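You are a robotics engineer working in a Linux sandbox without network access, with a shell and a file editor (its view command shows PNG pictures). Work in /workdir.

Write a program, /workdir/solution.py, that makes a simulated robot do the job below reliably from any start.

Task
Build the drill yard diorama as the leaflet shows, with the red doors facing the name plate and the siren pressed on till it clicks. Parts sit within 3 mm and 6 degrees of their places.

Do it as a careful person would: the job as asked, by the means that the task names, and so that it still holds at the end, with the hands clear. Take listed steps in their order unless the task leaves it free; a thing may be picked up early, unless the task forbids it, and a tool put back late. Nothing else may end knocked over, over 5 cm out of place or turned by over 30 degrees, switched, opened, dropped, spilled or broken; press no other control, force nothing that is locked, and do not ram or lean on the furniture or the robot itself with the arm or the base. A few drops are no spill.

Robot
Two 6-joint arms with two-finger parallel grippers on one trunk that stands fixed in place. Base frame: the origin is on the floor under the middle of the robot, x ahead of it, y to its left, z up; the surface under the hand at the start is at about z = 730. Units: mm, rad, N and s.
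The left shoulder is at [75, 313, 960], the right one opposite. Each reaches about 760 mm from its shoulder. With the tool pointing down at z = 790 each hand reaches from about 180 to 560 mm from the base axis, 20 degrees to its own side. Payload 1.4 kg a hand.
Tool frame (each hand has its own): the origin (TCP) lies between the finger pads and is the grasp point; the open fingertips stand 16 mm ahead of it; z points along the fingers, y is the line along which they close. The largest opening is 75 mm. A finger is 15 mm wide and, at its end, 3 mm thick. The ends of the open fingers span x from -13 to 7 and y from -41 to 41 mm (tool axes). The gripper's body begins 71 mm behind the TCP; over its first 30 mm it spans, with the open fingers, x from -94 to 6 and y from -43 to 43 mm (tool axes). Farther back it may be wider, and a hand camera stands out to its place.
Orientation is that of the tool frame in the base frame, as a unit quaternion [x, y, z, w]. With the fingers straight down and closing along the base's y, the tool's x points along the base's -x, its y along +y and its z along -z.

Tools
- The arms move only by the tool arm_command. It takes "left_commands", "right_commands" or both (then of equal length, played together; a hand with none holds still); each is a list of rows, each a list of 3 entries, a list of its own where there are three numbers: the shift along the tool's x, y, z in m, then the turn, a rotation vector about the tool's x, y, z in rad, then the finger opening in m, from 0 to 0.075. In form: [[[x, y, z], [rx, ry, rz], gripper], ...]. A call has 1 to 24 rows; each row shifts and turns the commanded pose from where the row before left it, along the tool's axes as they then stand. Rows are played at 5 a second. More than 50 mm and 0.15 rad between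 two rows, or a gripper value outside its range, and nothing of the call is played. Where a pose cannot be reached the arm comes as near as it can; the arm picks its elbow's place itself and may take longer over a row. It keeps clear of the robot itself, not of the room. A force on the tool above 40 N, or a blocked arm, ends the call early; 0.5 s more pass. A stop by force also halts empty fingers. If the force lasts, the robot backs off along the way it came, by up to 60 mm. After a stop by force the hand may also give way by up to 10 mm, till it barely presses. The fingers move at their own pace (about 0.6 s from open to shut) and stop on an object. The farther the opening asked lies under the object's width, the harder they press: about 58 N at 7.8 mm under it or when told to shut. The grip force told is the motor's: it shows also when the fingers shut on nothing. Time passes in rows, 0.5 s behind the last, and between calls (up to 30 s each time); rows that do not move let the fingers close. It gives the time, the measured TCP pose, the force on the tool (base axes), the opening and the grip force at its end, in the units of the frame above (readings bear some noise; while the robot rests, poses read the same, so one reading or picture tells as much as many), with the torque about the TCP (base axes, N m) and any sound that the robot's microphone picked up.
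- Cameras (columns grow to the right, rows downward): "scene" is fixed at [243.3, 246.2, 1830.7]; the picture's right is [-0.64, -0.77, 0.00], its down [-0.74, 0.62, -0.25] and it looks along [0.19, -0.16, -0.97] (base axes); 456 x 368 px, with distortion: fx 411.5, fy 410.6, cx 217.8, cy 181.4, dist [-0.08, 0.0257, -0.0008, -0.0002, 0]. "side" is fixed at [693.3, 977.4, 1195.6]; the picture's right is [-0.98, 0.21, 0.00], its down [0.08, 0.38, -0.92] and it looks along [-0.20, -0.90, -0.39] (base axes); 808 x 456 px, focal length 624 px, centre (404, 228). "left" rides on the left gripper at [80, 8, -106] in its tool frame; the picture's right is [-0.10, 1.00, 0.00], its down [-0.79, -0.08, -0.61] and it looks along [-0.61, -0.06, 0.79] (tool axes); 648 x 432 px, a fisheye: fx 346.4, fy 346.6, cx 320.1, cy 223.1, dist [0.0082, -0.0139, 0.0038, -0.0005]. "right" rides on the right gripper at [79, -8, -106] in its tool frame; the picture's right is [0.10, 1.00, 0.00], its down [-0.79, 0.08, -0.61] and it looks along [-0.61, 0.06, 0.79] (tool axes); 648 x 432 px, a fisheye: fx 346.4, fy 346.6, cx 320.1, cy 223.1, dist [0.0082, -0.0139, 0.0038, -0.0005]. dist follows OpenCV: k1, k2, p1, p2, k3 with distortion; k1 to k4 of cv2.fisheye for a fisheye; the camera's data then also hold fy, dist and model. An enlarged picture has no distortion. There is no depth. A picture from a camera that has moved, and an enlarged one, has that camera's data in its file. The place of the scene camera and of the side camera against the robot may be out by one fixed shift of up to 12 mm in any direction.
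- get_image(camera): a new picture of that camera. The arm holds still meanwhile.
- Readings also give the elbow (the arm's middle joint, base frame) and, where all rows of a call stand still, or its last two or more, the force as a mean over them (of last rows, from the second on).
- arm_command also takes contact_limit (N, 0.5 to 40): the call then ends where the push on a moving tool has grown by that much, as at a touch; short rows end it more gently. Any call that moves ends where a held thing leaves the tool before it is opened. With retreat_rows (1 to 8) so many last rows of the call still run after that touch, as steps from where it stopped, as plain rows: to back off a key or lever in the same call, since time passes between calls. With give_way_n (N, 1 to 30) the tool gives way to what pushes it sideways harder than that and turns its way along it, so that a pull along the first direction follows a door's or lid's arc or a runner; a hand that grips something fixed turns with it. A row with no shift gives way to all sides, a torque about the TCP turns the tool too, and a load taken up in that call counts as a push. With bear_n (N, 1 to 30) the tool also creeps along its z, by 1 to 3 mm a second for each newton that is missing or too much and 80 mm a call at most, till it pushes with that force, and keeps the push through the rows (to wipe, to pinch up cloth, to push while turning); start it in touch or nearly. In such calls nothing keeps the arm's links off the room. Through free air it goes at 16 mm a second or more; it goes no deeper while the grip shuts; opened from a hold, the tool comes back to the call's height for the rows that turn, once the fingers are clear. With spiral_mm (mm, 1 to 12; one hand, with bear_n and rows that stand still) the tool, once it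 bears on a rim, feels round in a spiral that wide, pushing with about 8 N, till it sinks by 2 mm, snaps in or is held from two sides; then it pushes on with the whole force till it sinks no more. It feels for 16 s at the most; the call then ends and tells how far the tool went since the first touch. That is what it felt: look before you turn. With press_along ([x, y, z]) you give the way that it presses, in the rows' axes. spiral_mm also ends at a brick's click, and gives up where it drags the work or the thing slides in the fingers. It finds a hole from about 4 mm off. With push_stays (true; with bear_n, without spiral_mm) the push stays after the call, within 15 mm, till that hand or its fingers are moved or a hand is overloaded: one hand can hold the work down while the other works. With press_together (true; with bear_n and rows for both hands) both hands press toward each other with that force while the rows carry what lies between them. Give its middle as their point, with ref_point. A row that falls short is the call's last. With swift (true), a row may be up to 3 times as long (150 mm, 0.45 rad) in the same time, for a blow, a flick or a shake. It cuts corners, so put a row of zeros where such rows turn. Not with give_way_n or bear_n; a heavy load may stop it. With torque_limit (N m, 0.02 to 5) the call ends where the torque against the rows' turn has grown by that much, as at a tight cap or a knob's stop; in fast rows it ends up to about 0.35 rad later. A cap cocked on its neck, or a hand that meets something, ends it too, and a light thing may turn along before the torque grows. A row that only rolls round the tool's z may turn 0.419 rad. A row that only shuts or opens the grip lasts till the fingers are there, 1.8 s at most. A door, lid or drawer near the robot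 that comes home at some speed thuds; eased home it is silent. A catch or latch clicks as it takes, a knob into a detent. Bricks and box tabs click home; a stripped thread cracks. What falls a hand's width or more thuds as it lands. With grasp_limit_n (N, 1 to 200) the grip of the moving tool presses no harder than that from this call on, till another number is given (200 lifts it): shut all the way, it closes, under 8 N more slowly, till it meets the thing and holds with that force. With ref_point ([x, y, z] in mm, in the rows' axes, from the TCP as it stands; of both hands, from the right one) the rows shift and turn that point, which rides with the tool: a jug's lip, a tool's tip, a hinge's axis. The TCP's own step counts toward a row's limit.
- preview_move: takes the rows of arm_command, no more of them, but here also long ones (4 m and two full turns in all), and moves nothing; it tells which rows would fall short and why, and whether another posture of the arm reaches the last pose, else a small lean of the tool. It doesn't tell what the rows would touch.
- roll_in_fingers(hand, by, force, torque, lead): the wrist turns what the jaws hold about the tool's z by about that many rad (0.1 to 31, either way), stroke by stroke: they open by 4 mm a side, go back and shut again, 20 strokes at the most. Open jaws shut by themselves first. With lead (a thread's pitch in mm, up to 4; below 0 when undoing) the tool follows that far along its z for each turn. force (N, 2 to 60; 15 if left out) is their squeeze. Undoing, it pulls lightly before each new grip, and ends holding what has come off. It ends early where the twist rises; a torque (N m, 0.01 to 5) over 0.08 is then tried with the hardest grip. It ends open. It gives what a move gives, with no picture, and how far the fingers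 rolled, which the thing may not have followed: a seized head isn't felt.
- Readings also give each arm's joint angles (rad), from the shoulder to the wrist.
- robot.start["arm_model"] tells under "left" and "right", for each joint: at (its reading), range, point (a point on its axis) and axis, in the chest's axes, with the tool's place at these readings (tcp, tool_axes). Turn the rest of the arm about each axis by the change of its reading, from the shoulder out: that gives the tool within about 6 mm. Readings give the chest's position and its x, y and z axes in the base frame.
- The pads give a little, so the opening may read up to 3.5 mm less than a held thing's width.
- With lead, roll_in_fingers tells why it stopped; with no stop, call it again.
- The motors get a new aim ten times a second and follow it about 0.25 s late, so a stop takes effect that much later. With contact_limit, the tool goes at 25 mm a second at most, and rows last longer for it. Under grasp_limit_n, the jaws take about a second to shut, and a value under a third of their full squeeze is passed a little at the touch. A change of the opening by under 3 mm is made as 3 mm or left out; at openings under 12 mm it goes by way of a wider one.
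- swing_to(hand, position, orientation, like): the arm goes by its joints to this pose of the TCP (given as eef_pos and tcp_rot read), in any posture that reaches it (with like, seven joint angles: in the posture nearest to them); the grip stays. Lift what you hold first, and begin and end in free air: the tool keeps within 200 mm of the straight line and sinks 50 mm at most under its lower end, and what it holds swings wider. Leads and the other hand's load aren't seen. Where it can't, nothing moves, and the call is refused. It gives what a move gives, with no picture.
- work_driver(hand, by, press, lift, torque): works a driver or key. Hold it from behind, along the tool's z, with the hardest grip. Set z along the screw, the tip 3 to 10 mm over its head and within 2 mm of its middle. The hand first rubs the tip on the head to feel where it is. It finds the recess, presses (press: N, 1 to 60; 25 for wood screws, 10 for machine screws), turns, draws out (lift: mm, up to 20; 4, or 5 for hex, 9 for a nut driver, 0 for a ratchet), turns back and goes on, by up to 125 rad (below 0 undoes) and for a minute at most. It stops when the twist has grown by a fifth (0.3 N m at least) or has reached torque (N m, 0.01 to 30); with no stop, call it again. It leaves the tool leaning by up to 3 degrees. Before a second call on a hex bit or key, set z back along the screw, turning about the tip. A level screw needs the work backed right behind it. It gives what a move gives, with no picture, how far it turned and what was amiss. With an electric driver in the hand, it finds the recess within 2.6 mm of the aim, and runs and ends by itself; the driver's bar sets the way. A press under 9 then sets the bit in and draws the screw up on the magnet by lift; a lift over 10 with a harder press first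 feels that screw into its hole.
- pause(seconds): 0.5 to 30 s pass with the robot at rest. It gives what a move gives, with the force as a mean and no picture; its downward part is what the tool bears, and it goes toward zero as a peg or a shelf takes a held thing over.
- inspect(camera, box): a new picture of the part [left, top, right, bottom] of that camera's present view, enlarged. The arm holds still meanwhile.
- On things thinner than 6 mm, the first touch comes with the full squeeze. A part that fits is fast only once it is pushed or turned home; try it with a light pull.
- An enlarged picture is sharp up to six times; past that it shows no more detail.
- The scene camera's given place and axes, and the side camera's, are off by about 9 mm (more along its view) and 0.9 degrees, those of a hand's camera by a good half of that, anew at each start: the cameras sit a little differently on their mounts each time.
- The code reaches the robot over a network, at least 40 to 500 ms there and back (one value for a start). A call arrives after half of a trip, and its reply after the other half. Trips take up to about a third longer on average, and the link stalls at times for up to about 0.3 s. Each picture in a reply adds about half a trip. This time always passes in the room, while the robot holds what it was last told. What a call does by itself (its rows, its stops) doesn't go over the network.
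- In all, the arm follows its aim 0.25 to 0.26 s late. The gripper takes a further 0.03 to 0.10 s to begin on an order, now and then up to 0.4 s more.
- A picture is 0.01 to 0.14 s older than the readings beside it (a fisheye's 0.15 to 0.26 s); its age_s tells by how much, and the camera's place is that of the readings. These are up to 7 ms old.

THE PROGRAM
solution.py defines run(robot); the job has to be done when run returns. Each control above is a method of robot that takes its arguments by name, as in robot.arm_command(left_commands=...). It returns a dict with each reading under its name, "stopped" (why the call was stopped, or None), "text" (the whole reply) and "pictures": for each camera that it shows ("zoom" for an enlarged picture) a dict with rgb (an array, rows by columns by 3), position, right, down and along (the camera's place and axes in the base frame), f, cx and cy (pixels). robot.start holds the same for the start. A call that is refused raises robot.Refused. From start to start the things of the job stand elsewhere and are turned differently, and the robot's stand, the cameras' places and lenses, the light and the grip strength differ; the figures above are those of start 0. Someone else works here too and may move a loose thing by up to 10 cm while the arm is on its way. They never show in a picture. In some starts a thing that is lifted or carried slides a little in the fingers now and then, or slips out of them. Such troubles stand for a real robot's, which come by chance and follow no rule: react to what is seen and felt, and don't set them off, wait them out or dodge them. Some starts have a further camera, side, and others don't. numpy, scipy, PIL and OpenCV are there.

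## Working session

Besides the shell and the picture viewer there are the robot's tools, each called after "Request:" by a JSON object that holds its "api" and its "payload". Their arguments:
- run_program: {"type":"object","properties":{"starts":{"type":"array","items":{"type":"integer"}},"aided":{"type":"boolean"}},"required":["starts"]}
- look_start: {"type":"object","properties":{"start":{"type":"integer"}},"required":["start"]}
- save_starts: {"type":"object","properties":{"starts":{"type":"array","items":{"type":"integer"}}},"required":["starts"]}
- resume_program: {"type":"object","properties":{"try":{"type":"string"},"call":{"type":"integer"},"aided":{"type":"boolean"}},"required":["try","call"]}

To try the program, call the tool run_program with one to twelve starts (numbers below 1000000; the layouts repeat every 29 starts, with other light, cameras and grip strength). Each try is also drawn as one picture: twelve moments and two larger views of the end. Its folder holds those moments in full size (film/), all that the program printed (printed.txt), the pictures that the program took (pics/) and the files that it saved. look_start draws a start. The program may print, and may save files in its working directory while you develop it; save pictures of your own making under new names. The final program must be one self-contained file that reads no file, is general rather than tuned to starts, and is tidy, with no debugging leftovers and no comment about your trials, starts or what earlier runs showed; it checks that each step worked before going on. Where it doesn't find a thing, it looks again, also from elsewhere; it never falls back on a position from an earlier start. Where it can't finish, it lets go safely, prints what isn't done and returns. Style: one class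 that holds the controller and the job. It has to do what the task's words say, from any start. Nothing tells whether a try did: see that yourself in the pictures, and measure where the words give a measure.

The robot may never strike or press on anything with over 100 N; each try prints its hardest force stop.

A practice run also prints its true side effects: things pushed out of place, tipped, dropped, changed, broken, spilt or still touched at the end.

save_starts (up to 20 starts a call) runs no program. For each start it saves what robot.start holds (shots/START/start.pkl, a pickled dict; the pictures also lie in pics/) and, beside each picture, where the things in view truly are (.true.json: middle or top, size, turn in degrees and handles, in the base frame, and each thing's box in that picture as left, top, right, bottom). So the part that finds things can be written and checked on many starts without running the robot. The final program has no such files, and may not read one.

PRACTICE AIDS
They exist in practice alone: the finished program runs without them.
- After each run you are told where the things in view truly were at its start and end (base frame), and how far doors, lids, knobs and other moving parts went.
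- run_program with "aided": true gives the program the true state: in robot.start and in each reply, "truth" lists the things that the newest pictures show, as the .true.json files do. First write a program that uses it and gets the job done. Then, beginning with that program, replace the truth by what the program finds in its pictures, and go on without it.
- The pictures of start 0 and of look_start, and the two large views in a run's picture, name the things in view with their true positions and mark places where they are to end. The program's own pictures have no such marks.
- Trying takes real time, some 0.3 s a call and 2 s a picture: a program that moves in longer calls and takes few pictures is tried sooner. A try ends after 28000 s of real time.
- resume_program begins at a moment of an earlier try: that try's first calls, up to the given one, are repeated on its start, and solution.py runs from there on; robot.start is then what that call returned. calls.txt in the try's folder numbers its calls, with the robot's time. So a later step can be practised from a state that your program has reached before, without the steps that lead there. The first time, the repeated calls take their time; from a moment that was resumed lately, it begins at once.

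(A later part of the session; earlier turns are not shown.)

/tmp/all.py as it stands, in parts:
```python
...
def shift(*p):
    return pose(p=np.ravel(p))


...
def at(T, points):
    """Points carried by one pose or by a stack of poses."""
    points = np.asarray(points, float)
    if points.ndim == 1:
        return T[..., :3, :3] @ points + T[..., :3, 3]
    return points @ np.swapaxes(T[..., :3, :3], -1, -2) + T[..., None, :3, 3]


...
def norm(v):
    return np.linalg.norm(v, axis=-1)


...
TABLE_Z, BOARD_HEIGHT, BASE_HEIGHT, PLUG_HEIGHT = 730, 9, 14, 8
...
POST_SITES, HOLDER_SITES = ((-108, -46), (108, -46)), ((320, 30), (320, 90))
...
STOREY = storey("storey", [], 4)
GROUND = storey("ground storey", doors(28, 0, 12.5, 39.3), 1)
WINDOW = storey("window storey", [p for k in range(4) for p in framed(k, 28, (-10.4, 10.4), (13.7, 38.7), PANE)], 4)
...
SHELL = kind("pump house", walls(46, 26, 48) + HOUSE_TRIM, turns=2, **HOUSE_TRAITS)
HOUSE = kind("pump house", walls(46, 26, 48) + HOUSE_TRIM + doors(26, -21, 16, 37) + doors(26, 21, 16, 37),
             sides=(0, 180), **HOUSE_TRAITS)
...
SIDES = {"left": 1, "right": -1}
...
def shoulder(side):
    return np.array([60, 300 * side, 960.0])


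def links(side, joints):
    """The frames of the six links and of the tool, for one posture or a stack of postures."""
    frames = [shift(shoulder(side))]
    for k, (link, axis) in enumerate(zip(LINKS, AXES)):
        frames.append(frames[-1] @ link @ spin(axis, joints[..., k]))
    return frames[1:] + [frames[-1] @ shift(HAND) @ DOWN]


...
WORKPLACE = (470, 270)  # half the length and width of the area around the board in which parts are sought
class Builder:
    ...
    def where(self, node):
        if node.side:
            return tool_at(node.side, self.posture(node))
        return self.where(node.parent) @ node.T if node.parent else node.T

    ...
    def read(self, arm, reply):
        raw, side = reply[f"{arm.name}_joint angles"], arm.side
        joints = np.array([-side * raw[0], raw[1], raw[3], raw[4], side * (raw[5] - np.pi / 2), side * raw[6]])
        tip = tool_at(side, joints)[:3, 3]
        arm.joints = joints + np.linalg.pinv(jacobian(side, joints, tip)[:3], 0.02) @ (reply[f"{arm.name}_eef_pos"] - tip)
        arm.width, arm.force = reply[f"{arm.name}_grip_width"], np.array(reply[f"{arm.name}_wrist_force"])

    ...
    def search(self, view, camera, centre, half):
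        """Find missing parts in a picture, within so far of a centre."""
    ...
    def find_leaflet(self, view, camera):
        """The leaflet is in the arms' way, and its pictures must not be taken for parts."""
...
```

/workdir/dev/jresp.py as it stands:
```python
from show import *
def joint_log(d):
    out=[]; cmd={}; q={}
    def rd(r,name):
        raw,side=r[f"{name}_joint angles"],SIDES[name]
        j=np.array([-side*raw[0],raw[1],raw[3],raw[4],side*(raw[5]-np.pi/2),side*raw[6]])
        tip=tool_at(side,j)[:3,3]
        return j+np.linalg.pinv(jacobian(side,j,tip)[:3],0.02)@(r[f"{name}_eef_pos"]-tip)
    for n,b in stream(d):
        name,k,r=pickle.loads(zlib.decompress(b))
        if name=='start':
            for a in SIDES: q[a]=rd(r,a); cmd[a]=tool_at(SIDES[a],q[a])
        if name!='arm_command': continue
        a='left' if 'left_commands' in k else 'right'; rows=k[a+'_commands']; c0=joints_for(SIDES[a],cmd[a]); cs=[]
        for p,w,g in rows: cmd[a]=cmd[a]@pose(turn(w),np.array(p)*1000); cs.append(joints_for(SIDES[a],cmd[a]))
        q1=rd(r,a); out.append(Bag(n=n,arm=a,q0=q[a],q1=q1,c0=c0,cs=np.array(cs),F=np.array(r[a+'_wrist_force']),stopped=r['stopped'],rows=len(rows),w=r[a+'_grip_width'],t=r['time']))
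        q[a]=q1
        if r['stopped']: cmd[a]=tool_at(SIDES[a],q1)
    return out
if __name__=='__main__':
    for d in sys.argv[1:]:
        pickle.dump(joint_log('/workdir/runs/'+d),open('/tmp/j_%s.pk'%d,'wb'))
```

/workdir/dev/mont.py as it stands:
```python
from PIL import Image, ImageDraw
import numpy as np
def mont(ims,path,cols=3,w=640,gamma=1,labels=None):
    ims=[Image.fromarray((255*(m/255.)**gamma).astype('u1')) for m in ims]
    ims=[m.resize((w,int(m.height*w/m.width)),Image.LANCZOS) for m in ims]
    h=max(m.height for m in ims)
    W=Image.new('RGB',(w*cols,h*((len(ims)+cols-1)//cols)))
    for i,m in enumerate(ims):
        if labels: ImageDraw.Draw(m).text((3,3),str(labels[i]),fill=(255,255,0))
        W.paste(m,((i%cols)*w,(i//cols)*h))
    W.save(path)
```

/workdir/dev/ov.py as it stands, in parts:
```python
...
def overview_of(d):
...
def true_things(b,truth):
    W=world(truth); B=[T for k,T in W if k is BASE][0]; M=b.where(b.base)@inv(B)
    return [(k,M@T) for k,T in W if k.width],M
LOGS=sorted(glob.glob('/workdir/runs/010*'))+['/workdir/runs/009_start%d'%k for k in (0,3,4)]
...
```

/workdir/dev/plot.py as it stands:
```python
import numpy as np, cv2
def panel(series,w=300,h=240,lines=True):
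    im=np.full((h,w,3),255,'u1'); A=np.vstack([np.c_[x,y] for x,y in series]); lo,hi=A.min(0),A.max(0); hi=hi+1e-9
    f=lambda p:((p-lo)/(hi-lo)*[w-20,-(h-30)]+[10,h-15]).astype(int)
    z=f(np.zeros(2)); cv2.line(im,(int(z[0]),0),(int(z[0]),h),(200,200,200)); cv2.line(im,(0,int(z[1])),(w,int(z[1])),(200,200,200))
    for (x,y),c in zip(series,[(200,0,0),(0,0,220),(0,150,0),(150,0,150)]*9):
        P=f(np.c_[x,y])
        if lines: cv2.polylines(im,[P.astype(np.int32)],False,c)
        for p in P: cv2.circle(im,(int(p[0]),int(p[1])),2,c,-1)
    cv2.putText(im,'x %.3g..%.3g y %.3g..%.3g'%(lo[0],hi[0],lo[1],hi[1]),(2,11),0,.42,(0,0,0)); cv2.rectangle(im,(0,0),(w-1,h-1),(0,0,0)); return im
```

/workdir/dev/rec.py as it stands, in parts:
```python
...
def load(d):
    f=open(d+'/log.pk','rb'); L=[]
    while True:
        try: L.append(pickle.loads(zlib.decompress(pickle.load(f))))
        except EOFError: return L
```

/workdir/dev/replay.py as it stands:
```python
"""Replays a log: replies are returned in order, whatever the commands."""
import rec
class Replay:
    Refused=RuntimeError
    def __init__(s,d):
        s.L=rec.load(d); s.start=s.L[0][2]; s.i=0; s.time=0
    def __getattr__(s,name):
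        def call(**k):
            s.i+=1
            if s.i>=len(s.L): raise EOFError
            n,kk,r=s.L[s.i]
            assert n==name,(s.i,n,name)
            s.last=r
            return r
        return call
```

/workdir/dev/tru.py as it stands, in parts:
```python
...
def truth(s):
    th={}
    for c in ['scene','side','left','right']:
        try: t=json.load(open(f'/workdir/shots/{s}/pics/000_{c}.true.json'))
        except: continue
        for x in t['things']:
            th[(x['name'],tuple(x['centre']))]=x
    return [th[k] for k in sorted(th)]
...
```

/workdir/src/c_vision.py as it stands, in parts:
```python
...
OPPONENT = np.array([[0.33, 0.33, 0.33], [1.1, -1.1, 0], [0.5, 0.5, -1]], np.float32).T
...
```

```bash
cd /workdir; cat dev/ov.py; for f in dev/t7.py dev/t8.py dev/t9.py; do echo "# $f"; cat $f; done; cat dev/plantest.py
```

```text
import replay,os
def overview_of(d):
    r=replay.Replay(d); b=Builder(r); L=r.L; i=1
    while L[i][0]=='arm_command':
        for arm in b.arms:b.read(arm,L[i][2])
        i+=1
    r.i=i-1; b.find_base(b.scene)
    whole=view_of(L[r.i+1][2]['pictures']['scene']); whole.T=b.where(b.scene); whole.cast=b.scene.lens.cast
    parts=[]; r.i+=1
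    while L[r.i+1][0]=='inspect': r.i+=1; parts.append(view_of(L[r.i][2]['pictures']['zoom']))
    v=mosaic(whole,parts); b.study(v,b.scene)
    return b,r,v
def true_things(b,truth):
    W=world(truth); B=[T for k,T in W if k is BASE][0]; M=b.where(b.base)@inv(B)
    return [(k,M@T) for k,T in W if k.width],M
LOGS=sorted(glob.glob('/workdir/runs/010*'))+['/workdir/runs/009_start%d'%k for k in (0,3,4)]
def hand_views(b,r,truth=True):
    """Goes on through the log, yielding each hand picture after the filter took it in."""
    L=r.L
    while r.i<len(L)-1:
        n,k,rep=L[r.i+1]
        if n=='arm_command':
            r.i+=1
            for arm in b.arms:
                q=arm.joints; b.read(arm,rep); b.shake(arm,abs(arm.joints-q))
        elif k['camera']=='scene': r.i+=1
        else:
            arm=[a for a in b.arms if a.name==k['camera']][0]
            view=b.picture(arm.camera)
            b.take_in(view, arm.camera, arm, fingers(round(arm.width)), b.scenery(b.scene), 0.25)
            b.study(view,arm.camera)
            yield arm,view
# dev/t7.py
from lib import *
L=pickle.load(open(f'../runs/008_start14/log.pkl','rb'))
def chain(h,a):
    Ts=[pose(kin.rz(a[0]),(60,300*kin.SG[h],960))]
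    for R,p in ((kin.ry(a[1]),(20,0,0)),(kin.ry(a[2]-np.pi/2),(0,0,264)),(kin.ry(a[3]-np.pi/2),(245,0,60)),(kin.rx(a[4]),(0,0,-74)),(kin.rz(a[5]),(0,0,0))): Ts.append(Ts[-1]@pose(R,p))
    return Ts
AX=[Z,Y,Y,Y,X,Z]
def jac(h,a):
    p=kin.fk(h,a)[:3,3]; return np.array([np.r_[np.cross(T[:3,:3]@x,p-T[:3,3]),T[:3,:3]@x] for T,x in zip(chain(h,a),AX)]).T
D={h:[] for h in kin.SG}
for n,k,r in L[1:]:
    for h in kin.SG:
        c=kin.ik(h,k['cmd'][h]); q=kin.canon(h,r[h+'_joint angles']); J=jac(h,q); J[:3]/=1000
        tau=J.T@np.r_[r[h+'_wrist_force'],r[h+'_ft_torque']]
        D[h].append(np.r_[c,q,tau,kin.ik(h,kin.read(r,h)),r[h+'_wrist_force'],r[h+'_eef_pos'],k['cmd'][h][:3,3]])
from plot import panel
ims=[]
for h in kin.SG:
    A=np.array(D[h])
    ims+=[panel([((A[k:k+37,j]-A[k,j])*1000,(A[k:k+37,6+j]-A[k,j])*1000) for k in (1,58)]) for j in range(6)]
    ims+=[panel([((A[:,6+j]-A[:,j])*1000,A[:,12+j])],lines=False) for j in range(6)]
mont(ims,'/tmp/a.png',cols=6,w=300)
A=np.array(D['left'])
np.set_printoptions(precision=1)
for a in A[-24:]: print(a[30:33]-A[-10,30:33]*[1,1,0],a[27:30]-A[-10,30:33]*[1,1,0],a[24:27],(a[6:12]-a[:6])*1000)
print(L[-5][2]['text'])
print('----')
np.set_printoptions(precision=0,linewidth=200)
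for h in kin.SG:
  A=np.array(D[h]); A[:,6:12]=A[:,18:24]
  for k in (1,58):
    print(h,k)
    for j in (0,1,2,3):
        print(' j',j+1,'lag stair',' '.join('%d'%round(x) for x in (A[k:k+37,6+j]-A[k:k+37,j])*1000))
        print('     (dcmd,lag)',' '.join('%d,%d'%(round(x*1000),round(y*1000)) for x,y in zip(np.diff(A[k+36:k+57,j]),(A[k+37:k+57,6+j]-A[k+37:k+57,j]))))
# dev/t8.py
from geo import *
D=pics(); C,poses=pickle.load(open('geo.pkl','rb')); M={n:model(n,P) for n in ALL}
best={}
for j,(tag,c,v,W,piv) in enumerate(D):
    v.T=C[j][2]
    for i,(n,_) in enumerate(W[:-1]):
        if n not in('ground','house','window','base','roof'): continue
        T=poses[j,i]; hx,hy={'house':(46,26),'base':(130,70),'roof':(49,29)}.get(n,(28,28))
        for k in ((0,) if n in('ground','window','base') else (0,1)):
            F=T@spin(Z*k*np.pi/2); a,b=((hx,hy),(hy,hx))[k%2]
            ctr=at(F,(0,-b,10)); d=v.T[:3,3]-ctr; q=(unit(d)@-F[:3,1])*v.f[0]/norm(d)
            if not inside(v,project(v,at(F,[(-a*.9,-b,0),(a*.9,-b,30)])),0).all(): continue
            if cast([(M[m],U) for m,U in W[:-1]],v.T[:3,3],-unit(d)[None])[0][0]<norm(d)-3 or c!='side' and project(v,ctr)[1]>v.c[1]+.1*v.f[0]: continue
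            if q>best.get((n,k),(0,))[0]: best[n,k]=q,v,F,a,b
ims=[]
for (n,k),(q,v,F,a,b) in best.items():
    s=60 if n!='base' else 60; xs=np.arange(-s,s,.25); zs=np.arange(65,-5,-.25); G=np.stack([*np.meshgrid(xs,zs)],-1)
    im=sample(v,project(v,at(F,np.stack([G[...,0],G[...,0]*0-b,G[...,1]],-1).reshape(-1,3))).reshape(len(zs),-1,2)).astype('u1')
    for x in range(-60,60,10):
        for z in range(0,61,10): cv2.circle(im,(int((x+s)*4),int((65-z)*4)),1,(0,255,255),-1)
    ims.append(im); print(n,k,round(q,2))
mont(ims,'/tmp/a.png',cols=4,w=480,gamma=.8)
# dev/t9.py
from lib import *
ims=[]
for s in range(40):
    st=tru.start(s); v=view_of(st['pictures']['scene']); W=world(tru.truth(s)); B=[T for k,T in W if k is BASE][0]
    t=time.time(); c=np.array([460,0,739.]); ground=[(BOARD.form,shift(460,0,730)@spin(Z,-np.pi/2))]
    G=guesses(v,BASE,BASE.rests[0],c,(200,300),ground,4); t1=time.time()-t
    R=[]
    for sc,T in G:
        f=fit(v,[(BASE.form,T)],[],T[:3,3],spread((8,8,3),(.5,.5,6))); R.append((f.match,sc,f.motion@T))
    m,sc,T=max(R,key=lambda r:r[0]); d=twist_between(B,T)
    print(s,'%.1f %.1fs'%(t1,time.time()-t),'m %.2f ncc %.2f'%(m,sc),d[:3].round(),round(d[5]/DEG),np.array([r[:2] for r in R]).ravel(),end=' |' if s%2==0 else '\n')
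exec(open('/workdir/dev/lib.py').read())
class Fake:
    def __init__(s,k): s.start=tru.start(k)
def setup(k):
    b=Builder(Fake(k)); W=world(tru.truth(k)); z=spread(1,1)
    B=W[-1][1]; b.move_node(b.board,B,z); b.table.known=True
    b.move_node(b.base,[T for s,T in W if s is BASE][0],z,b.board)
    b.move_node(b.leaflet,B@LEAFLET_SITE,z,b.board)
    have=[(s,T) for s,T in W if s.width]
    if sum(s is POST for s,T in have)<2: have=[(s,T) for s,T in have if s is not POST]+[(POST,B@shift(*x,9)) for x in HOLDER_SITES]
    for p,st in zip(b.parts,b.steps):
        i=next((i for i,(s,T) in enumerate(have) if s is st.sort),None)
        if i is None: print('  no truth',st.sort.name); continue
        p.sort,T=have.pop(i); b.move_node(p,T,z,b.board)
    for a in b.arms: a.joints=np.array(PARKED[a.name],float)
    return b
if __name__=='__main__':
  for k in map(int,sys.argv[1:]):
    b=setup(k); msg=''; t0=time.time()
    for p,st in zip(b.parts,b.steps):
        msg+=' |'+st.sort.name.split()[-1][:4]
        for n in range(4):
            try:
                if not p.known: raise RuntimeError('?')
                arm,take,hold=b.plan_pick(p,st); T=b.where(p)
                c1=b.costs_at(arm,p,T[None],take[None])[0,0,0]
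                p.parent=arm; p.T=inv(hold); arm.load=p
                be,U=b.plan_put(arm,st); U=b.where(be)@U
                c2=b.costs_at(arm,p,U[None],hold[None])[0,0,0]
                msg+=' %s%s%.0f,%.0f'%(arm.name[0].upper(),'*'*(not np.allclose(take,hold)),c1,c2)
                arm.load=None; b.move_node(p,U,spread(1,1),be)
                if be is not b.board: break
            except RuntimeError as e:
                msg+=' FAIL'; b.move_node(p,b.seat(st),spread(1,1),b.bearer(st)); p.sort=st.sort
                for a in b.arms: a.load=None
                break
        st.part=p
    print(k,msg,'%.0fs'%(time.time()-t0),flush=True)
```

```bash
cd /workdir; export OMP_NUM_THREADS=1 OPENBLAS_NUM_THREADS=1; cat > dev/ovtest.py <<'E'
exec(open('/workdir/dev/lib.py').read()); exec(open('/workdir/dev/ov.py').read())
cv2.setNumThreads(1)
if len(sys.argv)>1: OPPONENT[:,1:]*=float(sys.argv[1])
for d in LOGS:
    t0=time.time(); b,r,v=overview_of(d); s=int(d.split('start')[1]); W,M=true_things(b,tru.truth(s))
    b.find_leaflet(v,b.scene); rated=[]; rate0=b.rate
    def rate(view,sort,T,others):
        x=rate0(view,sort,T,others); rated.append((x[0],sort,x[1])); return x
    b.rate=rate
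    for post, site in zip(b.parts[-2:], HOLDER_SITES): post.hints=[b.where(b.board)@shift(*site,BOARD_HEIGHT)]
    b.search(v,b.scene,b.where(b.board)[:3,3],abs(b.where(b.board)[:2,:2])@WORKPLACE)
    plain={id(HOUSE):SHELL,id(GROUND):STOREY,id(WINDOW):STOREY}
    def err(sort,T): return min([norm((at(T,sort.middle)-at(U,k.middle))[:2]) for k,U in W if plain.get(id(k),k) is plain.get(id(sort),sort)]+[999])
    false=max([(round(sc,2),k.name) for sc,k,T in rated if err(k,T)>25]+[(0,'')])
    out=' '.join('%s:%.2f/%d'%(p.plain.name[:3],max(sc for sc,k,T in rated if k is p.plain and norm(T[:3,3]-b.where(p)[:3,3])<15),err(p.sort,b.where(p))) if p.known else p.plain.name[:3]+':--' for p in b.parts)
    print(s,out,false,'leaf' if b.leaflet.known else 'NOLEAF','%.0fs'%(time.time()-t0),flush=True)
E
cd dev; (python3 ovtest.py 1 > /tmp/o1.txt 2>&1 &) ; python3 ovtest.py 2.5 > /tmp/o2.txt 2>&1; sleep 5; cat /tmp/o1.txt; echo; cat /tmp/o2.txt
```

```text
1 wat:0.38/1 pum:0.47/0 roo:0.45/1 sto:0.51/0 sto:0.51/0 sto:0.43/0 roo:0.46/0 sir:0.38/0 lan:0.46/1 lan:0.43/1 (np.float64(0.28), 'storey') leaf 4s
11 wat:0.37/0 pum:0.51/1 roo:0.51/1 sto:0.55/2 sto:0.52/0 sto:0.47/0 roo:0.44/0 sir:0.44/0 lan:0.35/1 lan:0.33/1 (np.float64(0.31), 'storey') leaf 4s
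13 wat:0.32/2 pum:0.42/0 roo:0.45/1 sto:0.46/0 sto:0.45/0 sto:0.39/1 roo:0.39/0 sir:0.43/0 lan:0.40/0 lan:0.38/0 (np.float64(0.29), 'storey') leaf 4s
14 wat:0.56/0 pum:0.44/0 roo:0.49/1 sto:0.55/0 sto:0.40/0 sto:0.40/0 roo:0.43/0 sir:0.51/0 lan:0.46/0 lan:0.40/1 (np.float64(0.28), 'storey') leaf 4s
17 wat:0.34/0 pum:0.48/1 roo:0.45/6 sto:0.44/3 sto:0.43/0 sto:0.42/0 roo:0.44/2 sir:0.49/0 lan:0.40/1 lan:0.39/0 (np.float64(0.31), 'storey') leaf 4s
20 wat:0.43/0 pum:0.46/1 roo:0.51/7 sto:0.58/0 sto:0.51/1 sto:0.47/1 roo:0.43/0 sir:0.34/0 lan:0.45/3 lan:0.44/2 (np.float64(0.19), 'storey') leaf 4s
21 wat:-- pum:0.51/0 roo:0.43/1 sto:0.49/0 sto:0.42/0 sto:0.29/4 roo:0.44/0 sir:0.52/0 lan:0.38/1 lan:0.33/2 (np.float64(0.32), 'storey') leaf 5s
26 wat:0.35/0 pum:0.45/0 roo:0.48/1 sto:0.45/0 sto:0.43/3 sto:0.42/0 roo:0.44/0 sir:0.45/0 lan:0.39/1 lan:0.38/0 (np.float64(0.19), 'storey') leaf 4s
28 wat:0.39/0 pum:0.43/1 roo:0.41/3 sto:0.54/0 sto:0.47/0 sto:0.44/0 roo:0.47/0 sir:0.40/0 lan:0.44/1 lan:0.42/1 (np.float64(0.27), 'storey') leaf 4s
6 wat:0.34/0 pum:0.44/0 roo:0.40/1 sto:0.52/1 sto:0.47/0 sto:0.46/0 roo:0.43/0 sir:0.53/0 lan:0.43/1 lan:0.37/0 (np.float64(0.28), 'storey') leaf 4s
8 wat:0.39/0 pum:0.47/1 roo:0.46/5 sto:0.50/0 sto:0.44/1 sto:0.39/1 roo:0.40/1 sir:0.40/0 lan:0.53/1 lan:0.49/0 (np.float64(0.2), 'storey') leaf 4s
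9 wat:0.39/0 pum:0.47/0 roo:0.36/3 sto:0.52/0 sto:0.44/0 sto:0.43/0 roo:0.40/0 sir:0.36/1 lan:0.54/0 lan:0.53/0 (np.float64(0.23), 'storey') leaf 4s
0 wat:0.38/0 pum:0.38/0 roo:0.44/4 sto:0.53/0 sto:0.44/0 sto:0.41/1 roo:0.51/0 sir:0.44/0 lan:0.47/3 lan:0.46/2 (np.float64(0.24), 'storey') leaf 4s
3 wat:0.40/0 pum:0.54/1 roo:0.54/1 sto:0.50/1 sto:0.48/0 sto:0.45/0 roo:0.43/0 sir:0.39/0 lan:0.44/2 lan:0.43/3 (np.float64(0.23), 'roof') leaf 4s
4 wat:0.36/0 pum:0.41/3 roo:0.40/1 sto:0.47/0 sto:0.42/0 sto:0.38/1 roo:0.42/0 sir:0.32/1 lan:0.43/1 lan:0.41/1 (np.float64(0.26), 'storey') leaf 4s

1 wat:0.46/1 pum:0.52/0 roo:0.50/1 sto:0.61/0 sto:0.58/0 sto:0.46/0 roo:0.60/0 sir:0.40/0 lan:0.42/1 lan:0.42/1 (np.float64(0.29), 'storey') leaf 4s
11 wat:0.42/0 pum:0.54/1 roo:0.50/1 sto:0.59/3 sto:0.55/0 sto:0.44/0 roo:0.56/0 sir:0.39/0 lan:0.33/1 lan:0.33/1 (np.float64(0.33), 'storey') leaf 5s
13 wat:0.39/2 pum:0.44/0 roo:0.47/1 sto:0.46/0 sto:0.46/0 sto:0.39/1 roo:0.45/0 sir:0.42/0 lan:0.36/0 lan:0.36/0 (np.float64(0.31), 'storey') leaf 4s
14 wat:0.69/0 pum:0.51/0 roo:0.54/1 sto:0.60/0 sto:0.47/0 sto:0.46/0 roo:0.54/0 sir:0.44/0 lan:0.43/0 lan:0.39/1 (np.float64(0.33), 'storey') leaf 4s
17 wat:0.41/0 pum:0.54/0 roo:0.43/0 sto:0.47/2 sto:0.45/0 sto:0.43/0 roo:0.52/2 sir:0.52/0 lan:0.37/1 lan:0.34/0 (np.float64(0.35), 'storey') leaf 4s
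20 wat:0.45/0 pum:0.52/1 roo:0.52/7 sto:0.64/0 sto:0.60/0 sto:0.60/0 roo:0.49/0 sir:0.36/0 lan:0.44/3 lan:0.43/2 (np.float64(0.24), 'storey') leaf 4s
21 wat:-- pum:0.51/0 roo:0.47/0 sto:0.52/0 sto:0.45/0 sto:0.32/3 roo:0.51/0 sir:0.56/0 lan:0.34/1 lan:0.31/1 (np.float64(0.32), 'storey') leaf 5s
26 wat:0.42/0 pum:0.50/0 roo:0.50/1 sto:0.52/0 sto:0.45/3 sto:0.44/0 roo:0.56/0 sir:0.49/0 lan:0.36/1 lan:0.35/0 (np.float64(0.23), 'roof') leaf 4s
28 wat:0.45/0 pum:0.45/1 roo:0.48/2 sto:0.61/0 sto:0.51/0 sto:0.47/0 roo:0.58/0 sir:0.38/0 lan:0.39/1 lan:0.38/1 (np.float64(0.32), 'storey') leaf 4s
6 wat:0.41/0 pum:0.52/0 roo:0.44/0 sto:0.59/1 sto:0.52/0 sto:0.49/0 roo:0.50/0 sir:0.55/0 lan:0.41/1 lan:0.37/0 (np.float64(0.3), 'storey') leaf 4s
8 wat:0.48/1 pum:0.59/0 roo:0.48/0 sto:0.50/0 sto:0.50/0 sto:0.42/0 roo:0.49/1 sir:0.37/0 lan:0.52/1 lan:0.45/0 (np.float64(0.3), 'storey') leaf 4s
9 wat:0.55/0 pum:0.60/0 roo:0.43/3 sto:0.60/0 sto:0.51/0 sto:0.48/0 roo:0.49/0 sir:0.37/1 lan:0.54/0 lan:0.52/0 (np.float64(0.26), 'storey') leaf 4s
0 wat:0.46/0 pum:0.41/0 roo:0.47/3 sto:0.60/0 sto:0.50/1 sto:0.44/1 roo:0.62/0 sir:0.42/0 lan:0.43/3 lan:0.42/2 (np.float64(0.31), 'roof') leaf 4s
3 wat:0.43/0 pum:0.59/0 roo:0.56/1 sto:0.60/1 sto:0.54/0 sto:0.50/0 roo:0.52/0 sir:0.39/0 lan:0.42/2 lan:0.41/3 (np.float64(0.29), 'storey') leaf 4s
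4 wat:0.40/0 pum:0.45/2 roo:0.44/0 sto:0.53/0 sto:0.47/0 sto:0.41/1 roo:0.55/0 sir:0.34/1 lan:0.41/1 lan:0.38/0 (np.float64(0.31), 'storey') leaf 4s
```

```bash
cd /workdir; python3 dev/jresp.py $(cd runs; ls -d 010_start* 009_start*); cat > /tmp/a.py <<'E'
import sys; sys.path.insert(0,'/workdir/dev')
from lib import *
from plot import panel
D=[]
for k,f in enumerate(sorted(glob.glob('/tmp/j_0*.pk'))):
  for r in pickle.load(open(f,'rb')):
    if r.n>330 or r.stopped or abs(r.q1-r.q0).max()<0.07 or len(r.cs)<4: continue
    s=SIDES[r.arm]; F=links(s,r.q1); reach=norm((F[4][:3,3]-shoulder(s))[:2])
    D.append(np.r_[k,s,reach,np.sign(r.cs[-1]-r.cs[-3])*(abs(r.q1-r.q0)>.01)*(abs(r.cs[-1]-r.cs[-4])>.006),(r.cs[-1]-r.q1)*1000])
D=np.array(D); P=[]
for j in range(6):
    P.append(panel([(D[D[:,3+j]==sg,2],D[D[:,3+j]==sg,9+j].clip(-45,45)) for sg in (1,-1)],w=500,h=350,lines=False))
    m=D[:,3+j]!=0; s=D[m,3+j]; x=D[m,2]/400-1
    A=np.c_[s*0+1,x,s,s*x]; c=np.linalg.lstsq(A,D[m,9+j],rcond=None)[0]; print(j+1,m.sum(),c,'resid',(D[m,9+j]-A@c).std().round(1))
cv2.imwrite('/tmp/s.png',np.vstack([np.hstack(P[:3]),np.hstack(P[3:])])[...,::-1])
E
python3 /tmp/a.py
```

```text
1 188 [-0.14 -1.04  4.88 -1.55] resid 3.9
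2 182 [-3.4  -6.91 23.23 24.35] resid 5.3
3 189 [-4.5  -3.14 13.47 -2.47] resid 9.6
4 163 [ 0.91  6.29 10.2  -0.11] resid 6.7
5 140 [ 0.09 -1.83 13.31  0.54] resid 4.5
6 197 [ 0.26 -1.91 13.86  0.52] resid 7.2
```

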